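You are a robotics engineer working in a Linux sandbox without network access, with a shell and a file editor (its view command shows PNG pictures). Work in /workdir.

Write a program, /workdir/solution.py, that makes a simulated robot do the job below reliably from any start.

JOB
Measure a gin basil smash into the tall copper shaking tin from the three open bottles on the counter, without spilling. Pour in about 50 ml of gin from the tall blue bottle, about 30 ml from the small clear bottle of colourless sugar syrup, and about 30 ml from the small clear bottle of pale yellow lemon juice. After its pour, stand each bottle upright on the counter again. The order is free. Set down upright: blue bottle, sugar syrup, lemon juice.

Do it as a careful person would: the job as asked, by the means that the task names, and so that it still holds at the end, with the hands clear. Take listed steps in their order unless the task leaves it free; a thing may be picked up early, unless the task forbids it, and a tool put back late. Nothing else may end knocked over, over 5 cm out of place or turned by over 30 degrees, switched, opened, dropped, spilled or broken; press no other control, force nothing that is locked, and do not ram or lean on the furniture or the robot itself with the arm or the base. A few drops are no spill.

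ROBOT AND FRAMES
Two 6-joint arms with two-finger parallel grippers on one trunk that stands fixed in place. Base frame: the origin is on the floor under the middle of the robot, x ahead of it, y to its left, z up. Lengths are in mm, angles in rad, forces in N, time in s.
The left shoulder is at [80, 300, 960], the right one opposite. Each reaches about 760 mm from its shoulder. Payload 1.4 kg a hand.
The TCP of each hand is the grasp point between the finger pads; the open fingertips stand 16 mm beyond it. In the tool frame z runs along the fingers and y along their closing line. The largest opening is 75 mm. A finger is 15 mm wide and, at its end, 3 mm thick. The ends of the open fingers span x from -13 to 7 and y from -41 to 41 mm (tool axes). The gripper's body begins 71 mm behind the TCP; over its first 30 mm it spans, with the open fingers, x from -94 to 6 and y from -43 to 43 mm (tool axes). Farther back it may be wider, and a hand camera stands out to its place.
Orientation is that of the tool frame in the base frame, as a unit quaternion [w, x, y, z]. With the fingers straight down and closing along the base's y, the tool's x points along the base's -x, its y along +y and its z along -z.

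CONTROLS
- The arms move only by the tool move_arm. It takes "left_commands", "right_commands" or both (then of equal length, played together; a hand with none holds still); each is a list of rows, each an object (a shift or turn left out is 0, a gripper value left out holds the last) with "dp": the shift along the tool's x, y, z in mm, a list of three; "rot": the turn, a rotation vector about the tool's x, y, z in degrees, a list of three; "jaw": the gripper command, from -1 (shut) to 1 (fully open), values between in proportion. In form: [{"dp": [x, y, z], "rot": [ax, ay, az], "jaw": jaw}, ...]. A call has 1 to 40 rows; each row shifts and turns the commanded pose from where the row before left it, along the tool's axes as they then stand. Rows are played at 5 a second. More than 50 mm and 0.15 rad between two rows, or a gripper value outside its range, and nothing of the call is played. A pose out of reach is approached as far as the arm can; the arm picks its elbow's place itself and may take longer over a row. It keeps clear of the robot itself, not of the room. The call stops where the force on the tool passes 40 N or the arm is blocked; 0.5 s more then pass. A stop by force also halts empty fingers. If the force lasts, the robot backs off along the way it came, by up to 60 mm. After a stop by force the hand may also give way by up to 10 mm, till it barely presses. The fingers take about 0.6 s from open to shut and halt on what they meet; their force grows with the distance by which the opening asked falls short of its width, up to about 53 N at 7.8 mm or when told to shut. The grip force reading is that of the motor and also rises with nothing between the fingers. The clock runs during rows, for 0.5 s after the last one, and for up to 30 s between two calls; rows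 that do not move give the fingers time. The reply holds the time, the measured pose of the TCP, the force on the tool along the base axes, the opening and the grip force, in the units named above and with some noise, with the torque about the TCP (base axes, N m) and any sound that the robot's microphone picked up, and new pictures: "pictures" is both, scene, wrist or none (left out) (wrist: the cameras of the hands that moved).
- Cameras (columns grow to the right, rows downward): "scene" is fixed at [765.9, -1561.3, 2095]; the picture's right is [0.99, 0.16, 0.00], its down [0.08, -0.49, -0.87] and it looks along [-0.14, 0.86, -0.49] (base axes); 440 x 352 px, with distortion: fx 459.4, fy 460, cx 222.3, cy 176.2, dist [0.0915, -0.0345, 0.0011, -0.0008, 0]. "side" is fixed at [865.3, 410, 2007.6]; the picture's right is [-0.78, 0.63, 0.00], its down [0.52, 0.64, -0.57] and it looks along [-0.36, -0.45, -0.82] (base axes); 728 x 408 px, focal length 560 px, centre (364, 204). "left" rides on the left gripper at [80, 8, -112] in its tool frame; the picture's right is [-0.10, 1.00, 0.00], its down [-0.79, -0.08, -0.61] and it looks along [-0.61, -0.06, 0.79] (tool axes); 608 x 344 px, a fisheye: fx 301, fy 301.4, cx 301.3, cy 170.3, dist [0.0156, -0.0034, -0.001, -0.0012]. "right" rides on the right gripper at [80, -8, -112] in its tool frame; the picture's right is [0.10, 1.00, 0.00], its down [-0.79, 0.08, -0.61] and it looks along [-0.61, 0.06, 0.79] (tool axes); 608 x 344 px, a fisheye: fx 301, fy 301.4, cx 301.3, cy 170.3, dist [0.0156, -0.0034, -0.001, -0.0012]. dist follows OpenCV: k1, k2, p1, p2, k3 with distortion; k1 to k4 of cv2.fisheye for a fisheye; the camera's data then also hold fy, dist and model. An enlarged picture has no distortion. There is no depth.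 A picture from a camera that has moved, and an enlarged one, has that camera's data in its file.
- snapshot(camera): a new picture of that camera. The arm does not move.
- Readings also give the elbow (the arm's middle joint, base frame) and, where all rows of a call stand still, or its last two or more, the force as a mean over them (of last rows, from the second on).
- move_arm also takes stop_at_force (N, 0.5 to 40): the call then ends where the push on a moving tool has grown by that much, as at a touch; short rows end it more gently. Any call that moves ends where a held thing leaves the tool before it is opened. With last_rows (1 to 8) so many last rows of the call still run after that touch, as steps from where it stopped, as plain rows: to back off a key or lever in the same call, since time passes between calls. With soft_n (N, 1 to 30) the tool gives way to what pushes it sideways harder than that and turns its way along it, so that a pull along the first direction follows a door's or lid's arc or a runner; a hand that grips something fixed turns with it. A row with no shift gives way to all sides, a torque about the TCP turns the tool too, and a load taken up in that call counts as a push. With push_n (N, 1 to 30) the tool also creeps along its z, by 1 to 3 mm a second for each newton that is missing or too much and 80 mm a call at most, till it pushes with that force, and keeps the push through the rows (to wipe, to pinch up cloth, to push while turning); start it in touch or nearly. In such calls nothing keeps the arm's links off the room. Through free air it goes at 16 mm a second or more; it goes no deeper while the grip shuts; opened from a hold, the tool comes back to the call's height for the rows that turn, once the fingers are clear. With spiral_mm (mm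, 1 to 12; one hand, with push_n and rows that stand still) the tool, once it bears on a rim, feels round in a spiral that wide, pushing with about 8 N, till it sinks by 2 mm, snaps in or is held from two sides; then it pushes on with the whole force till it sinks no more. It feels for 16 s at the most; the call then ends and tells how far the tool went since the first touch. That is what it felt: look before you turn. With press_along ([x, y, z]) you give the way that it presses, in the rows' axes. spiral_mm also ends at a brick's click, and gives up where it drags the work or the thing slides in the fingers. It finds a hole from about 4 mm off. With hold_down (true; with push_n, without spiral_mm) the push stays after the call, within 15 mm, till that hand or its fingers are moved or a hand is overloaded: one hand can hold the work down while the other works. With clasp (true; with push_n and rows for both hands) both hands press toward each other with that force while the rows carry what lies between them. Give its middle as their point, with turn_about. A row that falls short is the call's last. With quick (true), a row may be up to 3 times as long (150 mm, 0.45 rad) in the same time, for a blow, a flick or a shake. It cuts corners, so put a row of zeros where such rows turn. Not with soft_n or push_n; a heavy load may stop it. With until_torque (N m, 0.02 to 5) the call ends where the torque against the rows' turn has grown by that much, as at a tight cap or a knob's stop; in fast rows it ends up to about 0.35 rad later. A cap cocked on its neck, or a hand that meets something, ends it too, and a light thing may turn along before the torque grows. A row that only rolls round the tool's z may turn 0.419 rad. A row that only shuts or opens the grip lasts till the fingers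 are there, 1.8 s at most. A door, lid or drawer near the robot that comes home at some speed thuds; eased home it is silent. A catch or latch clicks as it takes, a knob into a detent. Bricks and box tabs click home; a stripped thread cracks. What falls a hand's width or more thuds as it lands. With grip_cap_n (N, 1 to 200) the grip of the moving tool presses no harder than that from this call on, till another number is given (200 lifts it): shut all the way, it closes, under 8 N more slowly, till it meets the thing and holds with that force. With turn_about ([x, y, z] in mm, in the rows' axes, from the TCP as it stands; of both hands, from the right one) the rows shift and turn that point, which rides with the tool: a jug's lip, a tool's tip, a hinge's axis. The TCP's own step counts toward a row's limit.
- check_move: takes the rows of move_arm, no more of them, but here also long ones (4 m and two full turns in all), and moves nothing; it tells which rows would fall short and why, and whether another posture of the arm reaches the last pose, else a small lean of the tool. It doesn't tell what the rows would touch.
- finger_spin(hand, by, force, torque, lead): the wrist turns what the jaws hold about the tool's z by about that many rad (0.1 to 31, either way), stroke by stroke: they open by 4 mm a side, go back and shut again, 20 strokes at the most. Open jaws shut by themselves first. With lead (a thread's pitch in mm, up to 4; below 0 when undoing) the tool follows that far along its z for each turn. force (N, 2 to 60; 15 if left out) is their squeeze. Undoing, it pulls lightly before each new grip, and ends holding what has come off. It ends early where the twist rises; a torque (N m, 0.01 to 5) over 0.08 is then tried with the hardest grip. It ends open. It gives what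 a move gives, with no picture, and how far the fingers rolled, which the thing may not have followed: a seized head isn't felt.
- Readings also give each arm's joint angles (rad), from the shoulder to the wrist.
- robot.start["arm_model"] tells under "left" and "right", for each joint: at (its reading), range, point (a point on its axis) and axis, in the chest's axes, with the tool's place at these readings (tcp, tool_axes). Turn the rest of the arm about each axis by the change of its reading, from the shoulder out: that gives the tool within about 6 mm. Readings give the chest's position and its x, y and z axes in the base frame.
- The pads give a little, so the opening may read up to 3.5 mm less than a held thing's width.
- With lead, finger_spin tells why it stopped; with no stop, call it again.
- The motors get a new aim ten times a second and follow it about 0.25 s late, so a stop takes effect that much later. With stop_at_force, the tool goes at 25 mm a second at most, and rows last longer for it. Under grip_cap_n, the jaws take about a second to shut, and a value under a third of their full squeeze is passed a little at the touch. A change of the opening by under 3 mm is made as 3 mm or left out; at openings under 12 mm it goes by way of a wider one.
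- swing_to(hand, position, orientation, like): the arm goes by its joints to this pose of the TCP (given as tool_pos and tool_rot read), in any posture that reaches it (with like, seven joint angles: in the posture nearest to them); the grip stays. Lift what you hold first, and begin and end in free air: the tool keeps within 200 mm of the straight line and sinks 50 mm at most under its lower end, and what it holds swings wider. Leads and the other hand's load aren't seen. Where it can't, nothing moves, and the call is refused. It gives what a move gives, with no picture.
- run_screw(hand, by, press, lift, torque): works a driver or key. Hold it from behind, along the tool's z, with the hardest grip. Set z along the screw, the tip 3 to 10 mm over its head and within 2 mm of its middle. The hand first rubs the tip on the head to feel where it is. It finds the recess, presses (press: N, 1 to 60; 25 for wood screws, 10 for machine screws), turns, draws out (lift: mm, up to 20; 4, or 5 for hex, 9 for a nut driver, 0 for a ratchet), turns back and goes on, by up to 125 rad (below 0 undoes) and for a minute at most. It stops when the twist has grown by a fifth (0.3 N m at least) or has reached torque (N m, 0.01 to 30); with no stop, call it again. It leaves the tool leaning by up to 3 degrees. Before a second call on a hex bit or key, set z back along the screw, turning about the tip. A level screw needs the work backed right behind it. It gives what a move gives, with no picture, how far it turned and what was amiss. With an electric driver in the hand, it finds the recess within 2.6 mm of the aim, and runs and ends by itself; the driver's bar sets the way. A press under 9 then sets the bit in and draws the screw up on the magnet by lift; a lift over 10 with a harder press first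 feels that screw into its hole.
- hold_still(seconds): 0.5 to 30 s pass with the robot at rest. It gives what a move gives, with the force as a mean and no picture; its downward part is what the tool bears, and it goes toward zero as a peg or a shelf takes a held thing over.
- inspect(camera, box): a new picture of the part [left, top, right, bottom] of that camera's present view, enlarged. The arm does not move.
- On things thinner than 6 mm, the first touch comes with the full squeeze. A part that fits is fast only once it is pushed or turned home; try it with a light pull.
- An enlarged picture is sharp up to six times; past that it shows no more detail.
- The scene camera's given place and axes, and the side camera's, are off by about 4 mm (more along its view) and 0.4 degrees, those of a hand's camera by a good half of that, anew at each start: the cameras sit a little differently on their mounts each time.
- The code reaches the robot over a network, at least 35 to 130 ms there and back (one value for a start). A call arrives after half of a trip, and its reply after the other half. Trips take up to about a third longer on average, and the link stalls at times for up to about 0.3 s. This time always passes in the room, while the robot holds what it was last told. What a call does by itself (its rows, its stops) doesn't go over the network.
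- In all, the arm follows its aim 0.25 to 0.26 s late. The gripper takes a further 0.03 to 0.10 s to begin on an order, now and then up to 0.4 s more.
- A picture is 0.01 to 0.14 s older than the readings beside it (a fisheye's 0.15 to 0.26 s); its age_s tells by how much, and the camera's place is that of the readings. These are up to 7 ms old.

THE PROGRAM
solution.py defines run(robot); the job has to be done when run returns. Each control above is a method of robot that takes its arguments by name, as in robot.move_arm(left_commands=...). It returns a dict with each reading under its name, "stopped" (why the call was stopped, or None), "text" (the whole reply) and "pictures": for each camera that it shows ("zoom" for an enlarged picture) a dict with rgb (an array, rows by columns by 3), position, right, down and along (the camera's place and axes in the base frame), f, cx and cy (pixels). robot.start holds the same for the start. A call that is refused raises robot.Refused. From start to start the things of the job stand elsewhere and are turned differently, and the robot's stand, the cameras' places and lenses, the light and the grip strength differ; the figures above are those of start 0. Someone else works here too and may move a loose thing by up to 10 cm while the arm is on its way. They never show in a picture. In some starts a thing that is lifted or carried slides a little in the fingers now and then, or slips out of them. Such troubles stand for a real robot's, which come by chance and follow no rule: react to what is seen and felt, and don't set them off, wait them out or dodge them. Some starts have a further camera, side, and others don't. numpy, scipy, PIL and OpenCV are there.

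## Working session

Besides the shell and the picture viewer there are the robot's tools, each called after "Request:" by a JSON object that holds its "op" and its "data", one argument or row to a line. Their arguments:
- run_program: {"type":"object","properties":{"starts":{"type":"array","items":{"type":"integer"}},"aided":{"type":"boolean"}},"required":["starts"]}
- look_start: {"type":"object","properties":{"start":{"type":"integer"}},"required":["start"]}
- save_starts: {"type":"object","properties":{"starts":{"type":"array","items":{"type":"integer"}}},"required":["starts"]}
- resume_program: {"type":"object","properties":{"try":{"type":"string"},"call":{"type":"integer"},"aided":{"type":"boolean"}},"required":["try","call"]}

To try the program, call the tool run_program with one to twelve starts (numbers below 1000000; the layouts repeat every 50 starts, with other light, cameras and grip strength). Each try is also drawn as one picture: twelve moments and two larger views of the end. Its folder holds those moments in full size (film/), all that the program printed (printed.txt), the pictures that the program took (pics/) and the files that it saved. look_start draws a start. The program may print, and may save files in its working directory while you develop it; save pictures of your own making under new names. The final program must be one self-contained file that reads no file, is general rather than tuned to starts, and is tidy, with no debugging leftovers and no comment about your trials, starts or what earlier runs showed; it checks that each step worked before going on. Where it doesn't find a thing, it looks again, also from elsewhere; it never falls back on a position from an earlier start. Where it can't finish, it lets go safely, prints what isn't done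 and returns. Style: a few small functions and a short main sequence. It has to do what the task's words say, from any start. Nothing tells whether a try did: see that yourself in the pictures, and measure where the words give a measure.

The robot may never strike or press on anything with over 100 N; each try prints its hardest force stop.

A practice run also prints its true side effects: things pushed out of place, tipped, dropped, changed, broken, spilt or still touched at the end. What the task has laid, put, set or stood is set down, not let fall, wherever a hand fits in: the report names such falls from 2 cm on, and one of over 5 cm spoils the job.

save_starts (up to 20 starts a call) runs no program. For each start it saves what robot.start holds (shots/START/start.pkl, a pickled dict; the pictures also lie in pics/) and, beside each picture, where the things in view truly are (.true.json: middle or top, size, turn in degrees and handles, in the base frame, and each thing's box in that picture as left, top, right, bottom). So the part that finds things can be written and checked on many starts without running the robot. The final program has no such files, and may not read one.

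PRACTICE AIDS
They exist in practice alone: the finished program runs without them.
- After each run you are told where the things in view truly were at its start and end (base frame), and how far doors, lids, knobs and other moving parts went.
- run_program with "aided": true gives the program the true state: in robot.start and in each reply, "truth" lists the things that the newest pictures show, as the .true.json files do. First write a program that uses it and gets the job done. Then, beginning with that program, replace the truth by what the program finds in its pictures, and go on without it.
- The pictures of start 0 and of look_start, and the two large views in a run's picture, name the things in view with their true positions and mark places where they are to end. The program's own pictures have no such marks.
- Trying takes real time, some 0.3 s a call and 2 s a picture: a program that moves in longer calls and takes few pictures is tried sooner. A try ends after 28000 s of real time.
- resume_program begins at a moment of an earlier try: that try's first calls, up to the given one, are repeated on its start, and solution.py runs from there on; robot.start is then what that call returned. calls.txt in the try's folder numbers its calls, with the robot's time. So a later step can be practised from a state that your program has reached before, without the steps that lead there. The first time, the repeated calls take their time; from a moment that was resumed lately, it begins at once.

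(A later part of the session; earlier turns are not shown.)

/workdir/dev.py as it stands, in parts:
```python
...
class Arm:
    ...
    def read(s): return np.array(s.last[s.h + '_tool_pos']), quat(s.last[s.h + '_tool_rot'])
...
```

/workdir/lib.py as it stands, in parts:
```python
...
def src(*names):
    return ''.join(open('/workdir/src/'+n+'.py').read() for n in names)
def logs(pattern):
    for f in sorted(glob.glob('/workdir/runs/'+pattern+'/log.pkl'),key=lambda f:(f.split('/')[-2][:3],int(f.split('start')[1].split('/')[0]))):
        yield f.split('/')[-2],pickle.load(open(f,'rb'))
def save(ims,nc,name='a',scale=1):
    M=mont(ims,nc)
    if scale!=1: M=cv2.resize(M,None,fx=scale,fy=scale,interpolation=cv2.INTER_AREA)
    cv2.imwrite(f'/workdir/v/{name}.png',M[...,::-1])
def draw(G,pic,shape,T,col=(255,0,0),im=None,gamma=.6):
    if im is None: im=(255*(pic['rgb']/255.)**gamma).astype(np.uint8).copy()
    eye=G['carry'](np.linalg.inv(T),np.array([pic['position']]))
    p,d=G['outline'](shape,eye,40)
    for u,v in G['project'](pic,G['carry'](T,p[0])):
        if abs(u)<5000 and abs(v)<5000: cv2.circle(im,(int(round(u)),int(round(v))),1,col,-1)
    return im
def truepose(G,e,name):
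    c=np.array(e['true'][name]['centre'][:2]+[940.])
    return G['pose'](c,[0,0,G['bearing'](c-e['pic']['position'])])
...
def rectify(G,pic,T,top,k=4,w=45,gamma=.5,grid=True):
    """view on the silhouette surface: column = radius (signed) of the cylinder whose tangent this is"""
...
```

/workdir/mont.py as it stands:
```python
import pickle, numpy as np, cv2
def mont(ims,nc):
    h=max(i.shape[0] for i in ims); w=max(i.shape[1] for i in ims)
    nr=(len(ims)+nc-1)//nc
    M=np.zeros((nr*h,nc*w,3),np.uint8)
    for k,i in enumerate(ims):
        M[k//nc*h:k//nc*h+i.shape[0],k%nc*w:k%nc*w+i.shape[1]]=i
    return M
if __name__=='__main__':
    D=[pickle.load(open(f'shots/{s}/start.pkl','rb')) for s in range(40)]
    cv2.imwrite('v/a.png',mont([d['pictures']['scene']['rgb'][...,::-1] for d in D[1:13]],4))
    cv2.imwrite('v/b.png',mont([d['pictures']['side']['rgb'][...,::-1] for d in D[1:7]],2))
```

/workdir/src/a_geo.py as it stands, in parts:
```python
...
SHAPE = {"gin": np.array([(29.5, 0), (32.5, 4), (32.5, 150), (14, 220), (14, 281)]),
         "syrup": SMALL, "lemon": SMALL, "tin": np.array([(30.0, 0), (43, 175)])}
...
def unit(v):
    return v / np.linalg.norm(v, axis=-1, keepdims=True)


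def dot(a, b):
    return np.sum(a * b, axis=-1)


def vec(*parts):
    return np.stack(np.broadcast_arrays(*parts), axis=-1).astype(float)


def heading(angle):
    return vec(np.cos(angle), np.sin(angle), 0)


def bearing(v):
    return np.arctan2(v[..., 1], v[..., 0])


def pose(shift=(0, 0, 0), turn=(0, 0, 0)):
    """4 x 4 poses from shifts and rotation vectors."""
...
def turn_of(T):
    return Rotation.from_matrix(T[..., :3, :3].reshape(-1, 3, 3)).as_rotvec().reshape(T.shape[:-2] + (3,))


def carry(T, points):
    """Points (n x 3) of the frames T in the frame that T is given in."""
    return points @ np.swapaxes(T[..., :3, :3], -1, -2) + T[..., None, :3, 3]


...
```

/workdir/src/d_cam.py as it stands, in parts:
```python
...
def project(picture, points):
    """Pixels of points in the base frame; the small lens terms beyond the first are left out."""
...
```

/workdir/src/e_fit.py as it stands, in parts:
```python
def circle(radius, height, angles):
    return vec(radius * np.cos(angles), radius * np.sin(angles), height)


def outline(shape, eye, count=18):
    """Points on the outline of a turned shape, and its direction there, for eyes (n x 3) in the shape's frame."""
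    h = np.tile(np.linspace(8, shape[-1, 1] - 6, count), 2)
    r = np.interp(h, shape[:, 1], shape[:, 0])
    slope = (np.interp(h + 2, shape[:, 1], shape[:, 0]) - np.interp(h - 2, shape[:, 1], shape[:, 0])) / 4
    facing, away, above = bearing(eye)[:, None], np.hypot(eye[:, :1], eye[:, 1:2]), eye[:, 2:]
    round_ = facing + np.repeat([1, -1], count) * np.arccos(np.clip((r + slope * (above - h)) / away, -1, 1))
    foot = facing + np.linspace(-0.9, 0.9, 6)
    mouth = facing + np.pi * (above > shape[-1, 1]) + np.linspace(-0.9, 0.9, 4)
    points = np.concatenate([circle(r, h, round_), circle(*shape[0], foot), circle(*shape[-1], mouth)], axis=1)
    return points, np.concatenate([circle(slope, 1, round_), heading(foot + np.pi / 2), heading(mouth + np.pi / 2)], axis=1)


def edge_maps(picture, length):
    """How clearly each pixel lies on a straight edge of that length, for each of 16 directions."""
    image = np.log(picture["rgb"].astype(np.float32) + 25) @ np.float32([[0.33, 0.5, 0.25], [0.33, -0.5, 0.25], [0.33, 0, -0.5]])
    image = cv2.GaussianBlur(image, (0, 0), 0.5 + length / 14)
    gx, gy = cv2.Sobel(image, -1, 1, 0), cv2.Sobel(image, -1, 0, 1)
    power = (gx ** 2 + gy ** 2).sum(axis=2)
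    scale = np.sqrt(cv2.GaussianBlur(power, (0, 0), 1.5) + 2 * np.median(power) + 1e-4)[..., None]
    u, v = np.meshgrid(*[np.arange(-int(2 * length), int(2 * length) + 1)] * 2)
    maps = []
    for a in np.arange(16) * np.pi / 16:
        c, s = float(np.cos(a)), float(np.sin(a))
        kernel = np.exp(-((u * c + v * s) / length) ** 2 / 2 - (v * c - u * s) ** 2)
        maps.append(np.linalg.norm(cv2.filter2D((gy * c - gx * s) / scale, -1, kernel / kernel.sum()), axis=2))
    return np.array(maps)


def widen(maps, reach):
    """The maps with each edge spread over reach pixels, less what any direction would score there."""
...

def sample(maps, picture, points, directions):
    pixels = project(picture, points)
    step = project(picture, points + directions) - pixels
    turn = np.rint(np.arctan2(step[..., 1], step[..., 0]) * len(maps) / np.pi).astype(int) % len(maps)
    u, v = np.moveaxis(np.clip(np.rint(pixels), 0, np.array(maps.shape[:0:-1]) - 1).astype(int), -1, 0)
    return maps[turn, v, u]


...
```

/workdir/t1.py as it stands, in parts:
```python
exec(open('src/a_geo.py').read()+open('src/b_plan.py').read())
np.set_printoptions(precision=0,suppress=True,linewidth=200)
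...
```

View /workdir/v/a.png

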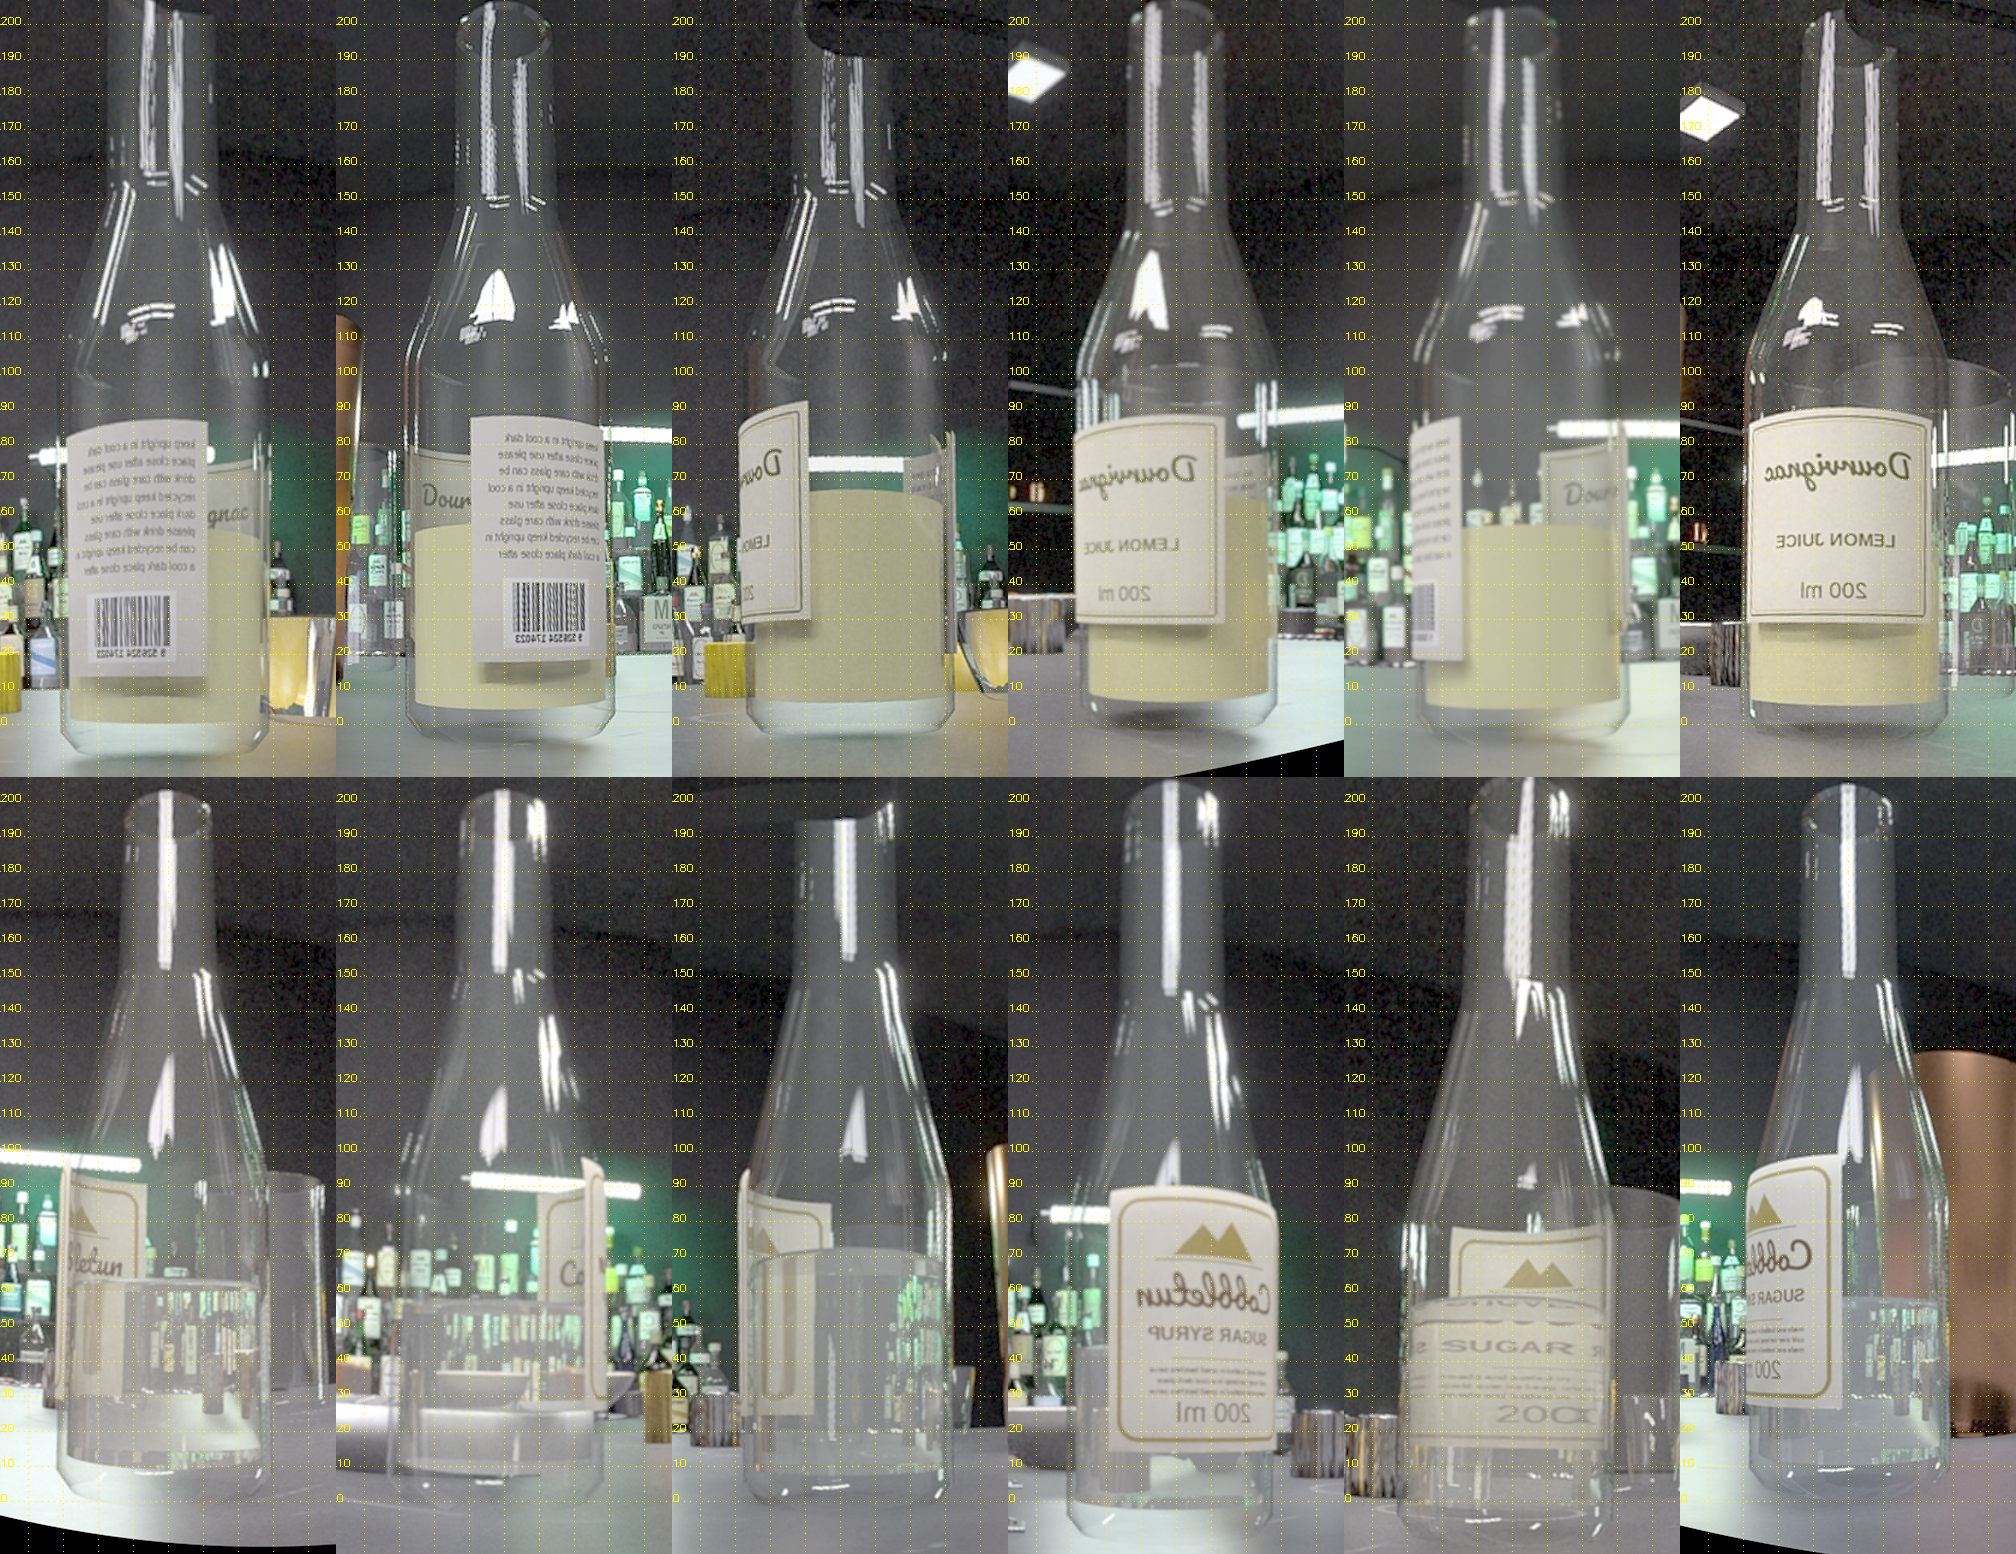

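```bash
cd /workdir && python3 - <<'E'
s=open('src/e_fit.py').read()
a=s.index('def outline(');b=s.index('def edge_maps')
s=s[:a]+'''def outline(name, eye, count=20):
    """Points on a thing's outline, and its direction there, for eyes (n x 3) in the thing's frame."""
    shape = SHAPE[name]
    h = np.tile(np.linspace(8, shape[-1, 1] - 4, count), 2)
    r = np.interp(h, shape[:, 1], shape[:, 0])
    slope = (np.interp(h + 2, shape[:, 1], shape[:, 0]) - np.interp(h - 2, shape[:, 1], shape[:, 0])) / 4
    facing, away, above = bearing(eye)[:, None], np.hypot(eye[:, :1], eye[:, 1:2]), eye[:, 2:]
    round_ = facing + np.repeat([1, -1], count) * np.arccos(np.clip((r + slope * (above - h)) / away, -1, 1))
    points, directions = [circle(r, h, round_)], [circle(slope, 1, round_)]
    near, far = facing + np.linspace(-1, 1, 8), facing + np.linspace(-1, 1, 8) + np.pi
    rings = [(shape[0], near), (shape[-1], np.where(above > shape[-1, 1], far, near)[:, 1:-1])]
    for ring, angles in rings + [(BORE[name], near) if name in BORE else (shape[-1], near)]:
        points.append(circle(*ring, angles))
        directions.append(heading(angles + np.pi / 2))
    return np.concatenate(points, axis=1), np.concatenate(directions, axis=1)


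'''+s[b:]
a=s.index('def sample(')
s=s[:a]+'''def trace(picture, name, T):
    """The pixels of a thing's outline at poses T, and its direction there."""
    points, directions = outline(name, carry(np.linalg.inv(T), np.array([picture["position"]]))[:, 0])
    pixels = project(picture, carry(T, points))
    return pixels, unit(project(picture, carry(T, points + directions)) - pixels)


def edge_score(maps, pixels, directions):
    turn = np.rint(bearing(directions) * len(maps) / np.pi).astype(int) % len(maps)
    u, v = np.moveaxis(np.clip(np.rint(pixels), 0, np.array(maps.shape[:0:-1]) - 1).astype(int), -1, 0)
    return maps[turn, v, u].mean(axis=-1)


def fit(picture, name, guess, pivot, bounds, count=10000, maps=None):
    """The pose at which a thing's outline fits a picture best, and how well. It differs from the guess by
    shifts along and turns (degrees) about the pivot's axes, within the bounds."""
    zoom = picture["f"] / np.linalg.norm(guess[:3, 3] + 80 * guess[:3, 2] - picture["position"])
    if maps is None:
        maps = edge_maps(picture, np.clip(3.5 * zoom, 3, 10))
    def moved(x):
        return pivot @ pose(x[:, :3] * bounds[:3], np.radians(x[:, 3:] * bounds[3:])) @ np.linalg.inv(pivot) @ guess
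    pixels, directions = trace(picture, name, moved(np.r_[np.zeros((1, 6)), 0.01 * np.eye(6)]))
    across = dot(pixels[1:] - pixels[0], directions[0, :, ::-1] * [1, -1]) / (0.01 * zoom)
    rng = np.random.default_rng(0)
    tries = rng.uniform(-1, 1, (count, 6))
    for reach in (2.5, 1.6, 1.0, 0.7, 0.45, 0.3, 0.15, 0.07, 0.03):
        scores = edge_score(widen(maps, reach * zoom), *trace(picture, name, moved(tries))) - 0.02 * dot(tries, tries)
        kept = tries[np.argsort(-scores)[:int(20 + 100 * reach)]]
        spread = np.linalg.inv(across @ across.T / across.shape[1] / (0.4 * reach + 0.03) ** 2 + 9 * np.eye(6))
        steps = rng.multivariate_normal(np.zeros(6), spread, 2000)
        tries = np.r_[kept, np.clip(kept[rng.integers(len(kept), size=2000)] + steps, -1, 1)]
    return moved(kept[:1])[0], scores.max()


def fit_standing(picture, name, place, doubt, **options):
    """The pose of a thing that stands within doubt of place, as a hand's camera sees it."""
    facing = vec(0, 0, bearing(place - picture["position"]))
    return fit(picture, name, pose(place, facing), pose(picture["position"], facing), np.array([doubt, doubt, 14, 7, 9, 0]), **options)
'''
open('src/e_fit.py','w').write(s)
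s=open('src/a_geo.py').read()
a=s.index('SMALL =');b=s.index('DOSE =')
s=s[:a]+'''SHAPE = {"gin": np.array([(27.5, 0), (32.3, 5), (32.3, 145), (14.5, 217), (13.3, 281)]),
         "syrup": np.array([(24.5, 0), (29, 5), (29, 87), (13.8, 147), (12.2, 197)]),
         "lemon": np.array([(24.5, 0), (29, 5), (29, 104), (14.4, 145), (13.5, 197)]),
         "tin": np.array([(29, 0), (31, 3), (38.4, 110), (43.2, 175)])}
BORE = {"gin": (29.5, 8), "syrup": (26.5, 8), "lemon": (26.5, 8)}     # the liquid's radius, and the height of its floor
'''+s[b:]
open('src/a_geo.py','w').write(s)
s=open('lib.py').read()
s=s.replace("def draw(G,pic,shape,","def draw(G,pic,name,").replace("G['outline'](shape,","G['outline'](name,")
open('lib.py','w').write(s)
E
cat > t4.py <<'E'
from lib import *
from scipy.optimize import least_squares
from scipy.ndimage import map_coordinates
exec(src('a_geo','b_plan','c_hand','d_cam','e_fit')); G=globals()
name=sys.argv[1]
top=SHAPE[name][-1,1]; S=SHAPE[name]
x=np.array([S[0,0],S[2,0],S[2,1],S[3,0],S[3,1],S[4,0],BORE[name][1]])
def mk(x):
    SHAPE[name]=np.array([(x[0],0),(x[1],5),(x[1],x[2]),(x[3],x[4]),(x[5],top)]); BORE[name]=(BORE[name][0],x[6])
E=[]
for n,l in logs('014*'):
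    for e in l:
        if e['tag'] in('pre','tin') and (e['name']==name or name=='gin'):
            T0=truepose(G,e,name); px=project(e['pic'],carry(T0,vec(0,0,np.array([0,top]))))
            if (px>10).all() and (px<598).all() or name=='gin'==e['name']: E.append((e,T0))
E=E[:14]
maps=[edge_maps(e['pic'],7) for e,T0 in E]
def pts(e,T):
    u,t=trace(e['pic'],name,T[None]); return u[0],t[0]
for outer in range(2):
  Ts=[fit_standing(e['pic'],name,T0[:3,3],14,maps=m)[0] for (e,T0),m in zip(E,maps)]
  for it in range(3):
    obs=[]
    for (e,T0),m,T in zip(E,maps,Ts):
        u,t=pts(e,T); nrm=np.c_[-t[:,1],t[:,0]]; k=np.rint(np.arctan2(t[:,1],t[:,0])*16/np.pi).astype(int)%16
        z=e['pic']['f']/np.linalg.norm(T[:3,3]-e['pic']['position'])
        s=np.linspace(-1,1,31)*z*1.3; q=u[:,None]+s[None,:,None]*nrm[:,None]
        v=map_coordinates(m,[k[:,None]+0*q[...,0],q[...,1],q[...,0]],order=1); b=v.argmax(1)
        w=(v.max(1)>.35)&(b>0)&(b<30); obs.append((u+s[b,None]*nrm,nrm,w/z))
    def res(y):
        out=[]; mk(y[:7])
        for i,((e,T0),T,(q,nrm,w)) in enumerate(zip(E,Ts,obs)):
            p=y[7+5*i:12+5*i]; T=T@pose(p[:3],[p[3]/100,p[4]/100,0]); out.append(dot(pts(e,T)[0]-q,nrm)*w)
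            a,b=(carry(np.linalg.inv(M),np.array([e['pic']['position']]))[0] for M in (T,T0))
            out.append([(np.hypot(*a[:2])-np.hypot(*b[:2]))/20,(a[2]-b[2])/15]); out.append(p*1e-3)
        return np.concatenate(out+[(y[:7]-x)*[1,.1,.05,.1,.05,.1,.1]])
    y=least_squares(res,np.r_[x,np.zeros(5*len(E))],loss='soft_l1',f_scale=.25,max_nfev=6).x
    x=y[:7]; mk(x); Ts=[T@pose(y[7+5*i:10+5*i],[y[10+5*i]/100,y[11+5*i]/100,0]) for i,T in enumerate(Ts)]
  print(name,np.round(x,2).tolist())
for (e,T0),T,m in zip(E,Ts,maps):
    a,b=(carry(np.linalg.inv(M),np.array([e['pic']['position']]))[0] for M in (T,T0))
    print(e['side'],'range',round(np.hypot(*b[:2])),round(np.hypot(*a[:2])-np.hypot(*b[:2]),1),'cam z',round(a[2]-b[2],1),'lean',np.degrees(turn_of(np.linalg.inv(T0)@T))[:2],round(float(edge_score(widen(m,0),*trace(e['pic'],name,T[None]))[0]),2))
save([rectify(G,e['pic'],T,top,k=3 if top<200 else 2.2,w=42) for (e,T0),T in list(zip(E,Ts))[:7]],7,name)
E
(python3 t4.py syrup > v/s.txt; ) & python3 t4.py lemon;  python3 t4.py gin; wait; cat v/s.txt;  python3 -c "
from lib import *
a=[cv2.imread(f'v/{n}.png') for n in ('lemon','syrup','gin')]
cv2.imwrite('v/a.png',mont(a,1))"
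```

```text
lemon [28.25, 29.37, 102.18, 14.41, 145.15, 13.59, 7.86]
lemon [28.75, 29.41, 102.31, 14.42, 145.17, 13.6, 7.93]
left range 238 1.5 cam z -6.5 lean [ 2.8 -2.3] 0.44
left range 237 1.8 cam z -1.7 lean [-2.9  1. ] 0.6
left range 239 2.2 cam z -3.5 lean [ 1.6 -4.5] 0.47
left range 238 6.3 cam z 2.2 lean [-5.   3.8] 0.6
left range 238 1.3 cam z -6.6 lean [-3.1 -0.6] 0.47
left range 241 3.0 cam z -6.9 lean [ 2.2 -2. ] 0.53
left range 238 4.8 cam z -0.8 lean [0.2 2.3] 0.57
left range 239 1.7 cam z -5.7 lean [-0.7 -2.9] 0.5
left range 237 7.5 cam z 0.7 lean [-0.4  2.4] 0.53
left range 237 9.7 cam z 10.2 lean [-3.1  3.4] 0.55
left range 238 1.2 cam z 2.5 lean [-1.1  1.3] 0.52
gin [27.29, 32.09, 140.16, 14.82, 219.21, 13.04, 7.86]
gin [27.03, 32.07, 138.63, 14.59, 217.44, 12.89, 8.27]
right range 235 2.4 cam z 12.8 lean [-0.7  2.7] 0.34
right range 236 7.5 cam z 2.0 lean [-0.7  2.1] 0.33
left range 235 3.6 cam z 9.1 lean [-2.8 -2.2] 0.36
right range 291 5.9 cam z -6.3 lean [ 0.8 -2.5] 0.3
right range 235 -0.1 cam z -0.9 lean [2.3 2.4] 0.39
right range 233 -0.9 cam z -5.1 lean [0.8 1. ] 0.37
left range 235 1.5 cam z -6.9 lean [-3.7 -0.9] 0.35
left range 236 1.0 cam z -10.7 lean [ 0.4 -1.7] 0.4
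left range 235 6.8 cam z 1.4 lean [1.  1.6] 0.33
left range 235 -1.6 cam z -9.8 lean [-0.8 -2.5] 0.35
left range 233 11.6 cam z -7.1 lean [-0.4  3. ] 0.3
right range 235 -4.3 cam z 0.8 lean [-0.  3.] 0.37
right range 294 -2.9 cam z 3.3 lean [1.5 1.9] 0.49
left range 234 -0.5 cam z 0.7 lean [-1.8  1.2] 0.36
syrup [24.41, 29.13, 85.14, 14.38, 143.27, 13.2, 7.59]
syrup [24.74, 29.29, 84.07, 14.58, 141.79, 13.24, 7.27]
right range 239 3.6 cam z 0.9 lean [-1.3  4.7] 0.51
right range 239 7.8 cam z -2.1 lean [-0.5  2.7] 0.41
right range 237 -2.9 cam z -13.4 lean [ 1.4 -0.5] 0.52
right range 238 4.9 cam z -0.8 lean [2.1 1.4] 0.44
right range 238 5.1 cam z 4.5 lean [ 0.4 -2.3] 0.5
right range 239 1.5 cam z 1.7 lean [2.  3.1] 0.53
right range 238 0.1 cam z -9.1 lean [ 0.1 -4.8] 0.41
right range 240 7.5 cam z 1.7 lean [-0.7 -3.2] 0.48
right range 238 4.7 cam z -4.0 lean [-2.1 -0.1] 0.57
right range 239 -4.3 cam z 1.8 lean [ 3.1 -3.3] 0.45
right range 239 -3.9 cam z 6.4 lean [1. 2.] 0.59
right range 238 2.7 cam z -0.2 lean [ 1.7 -0.1] 0.5
```

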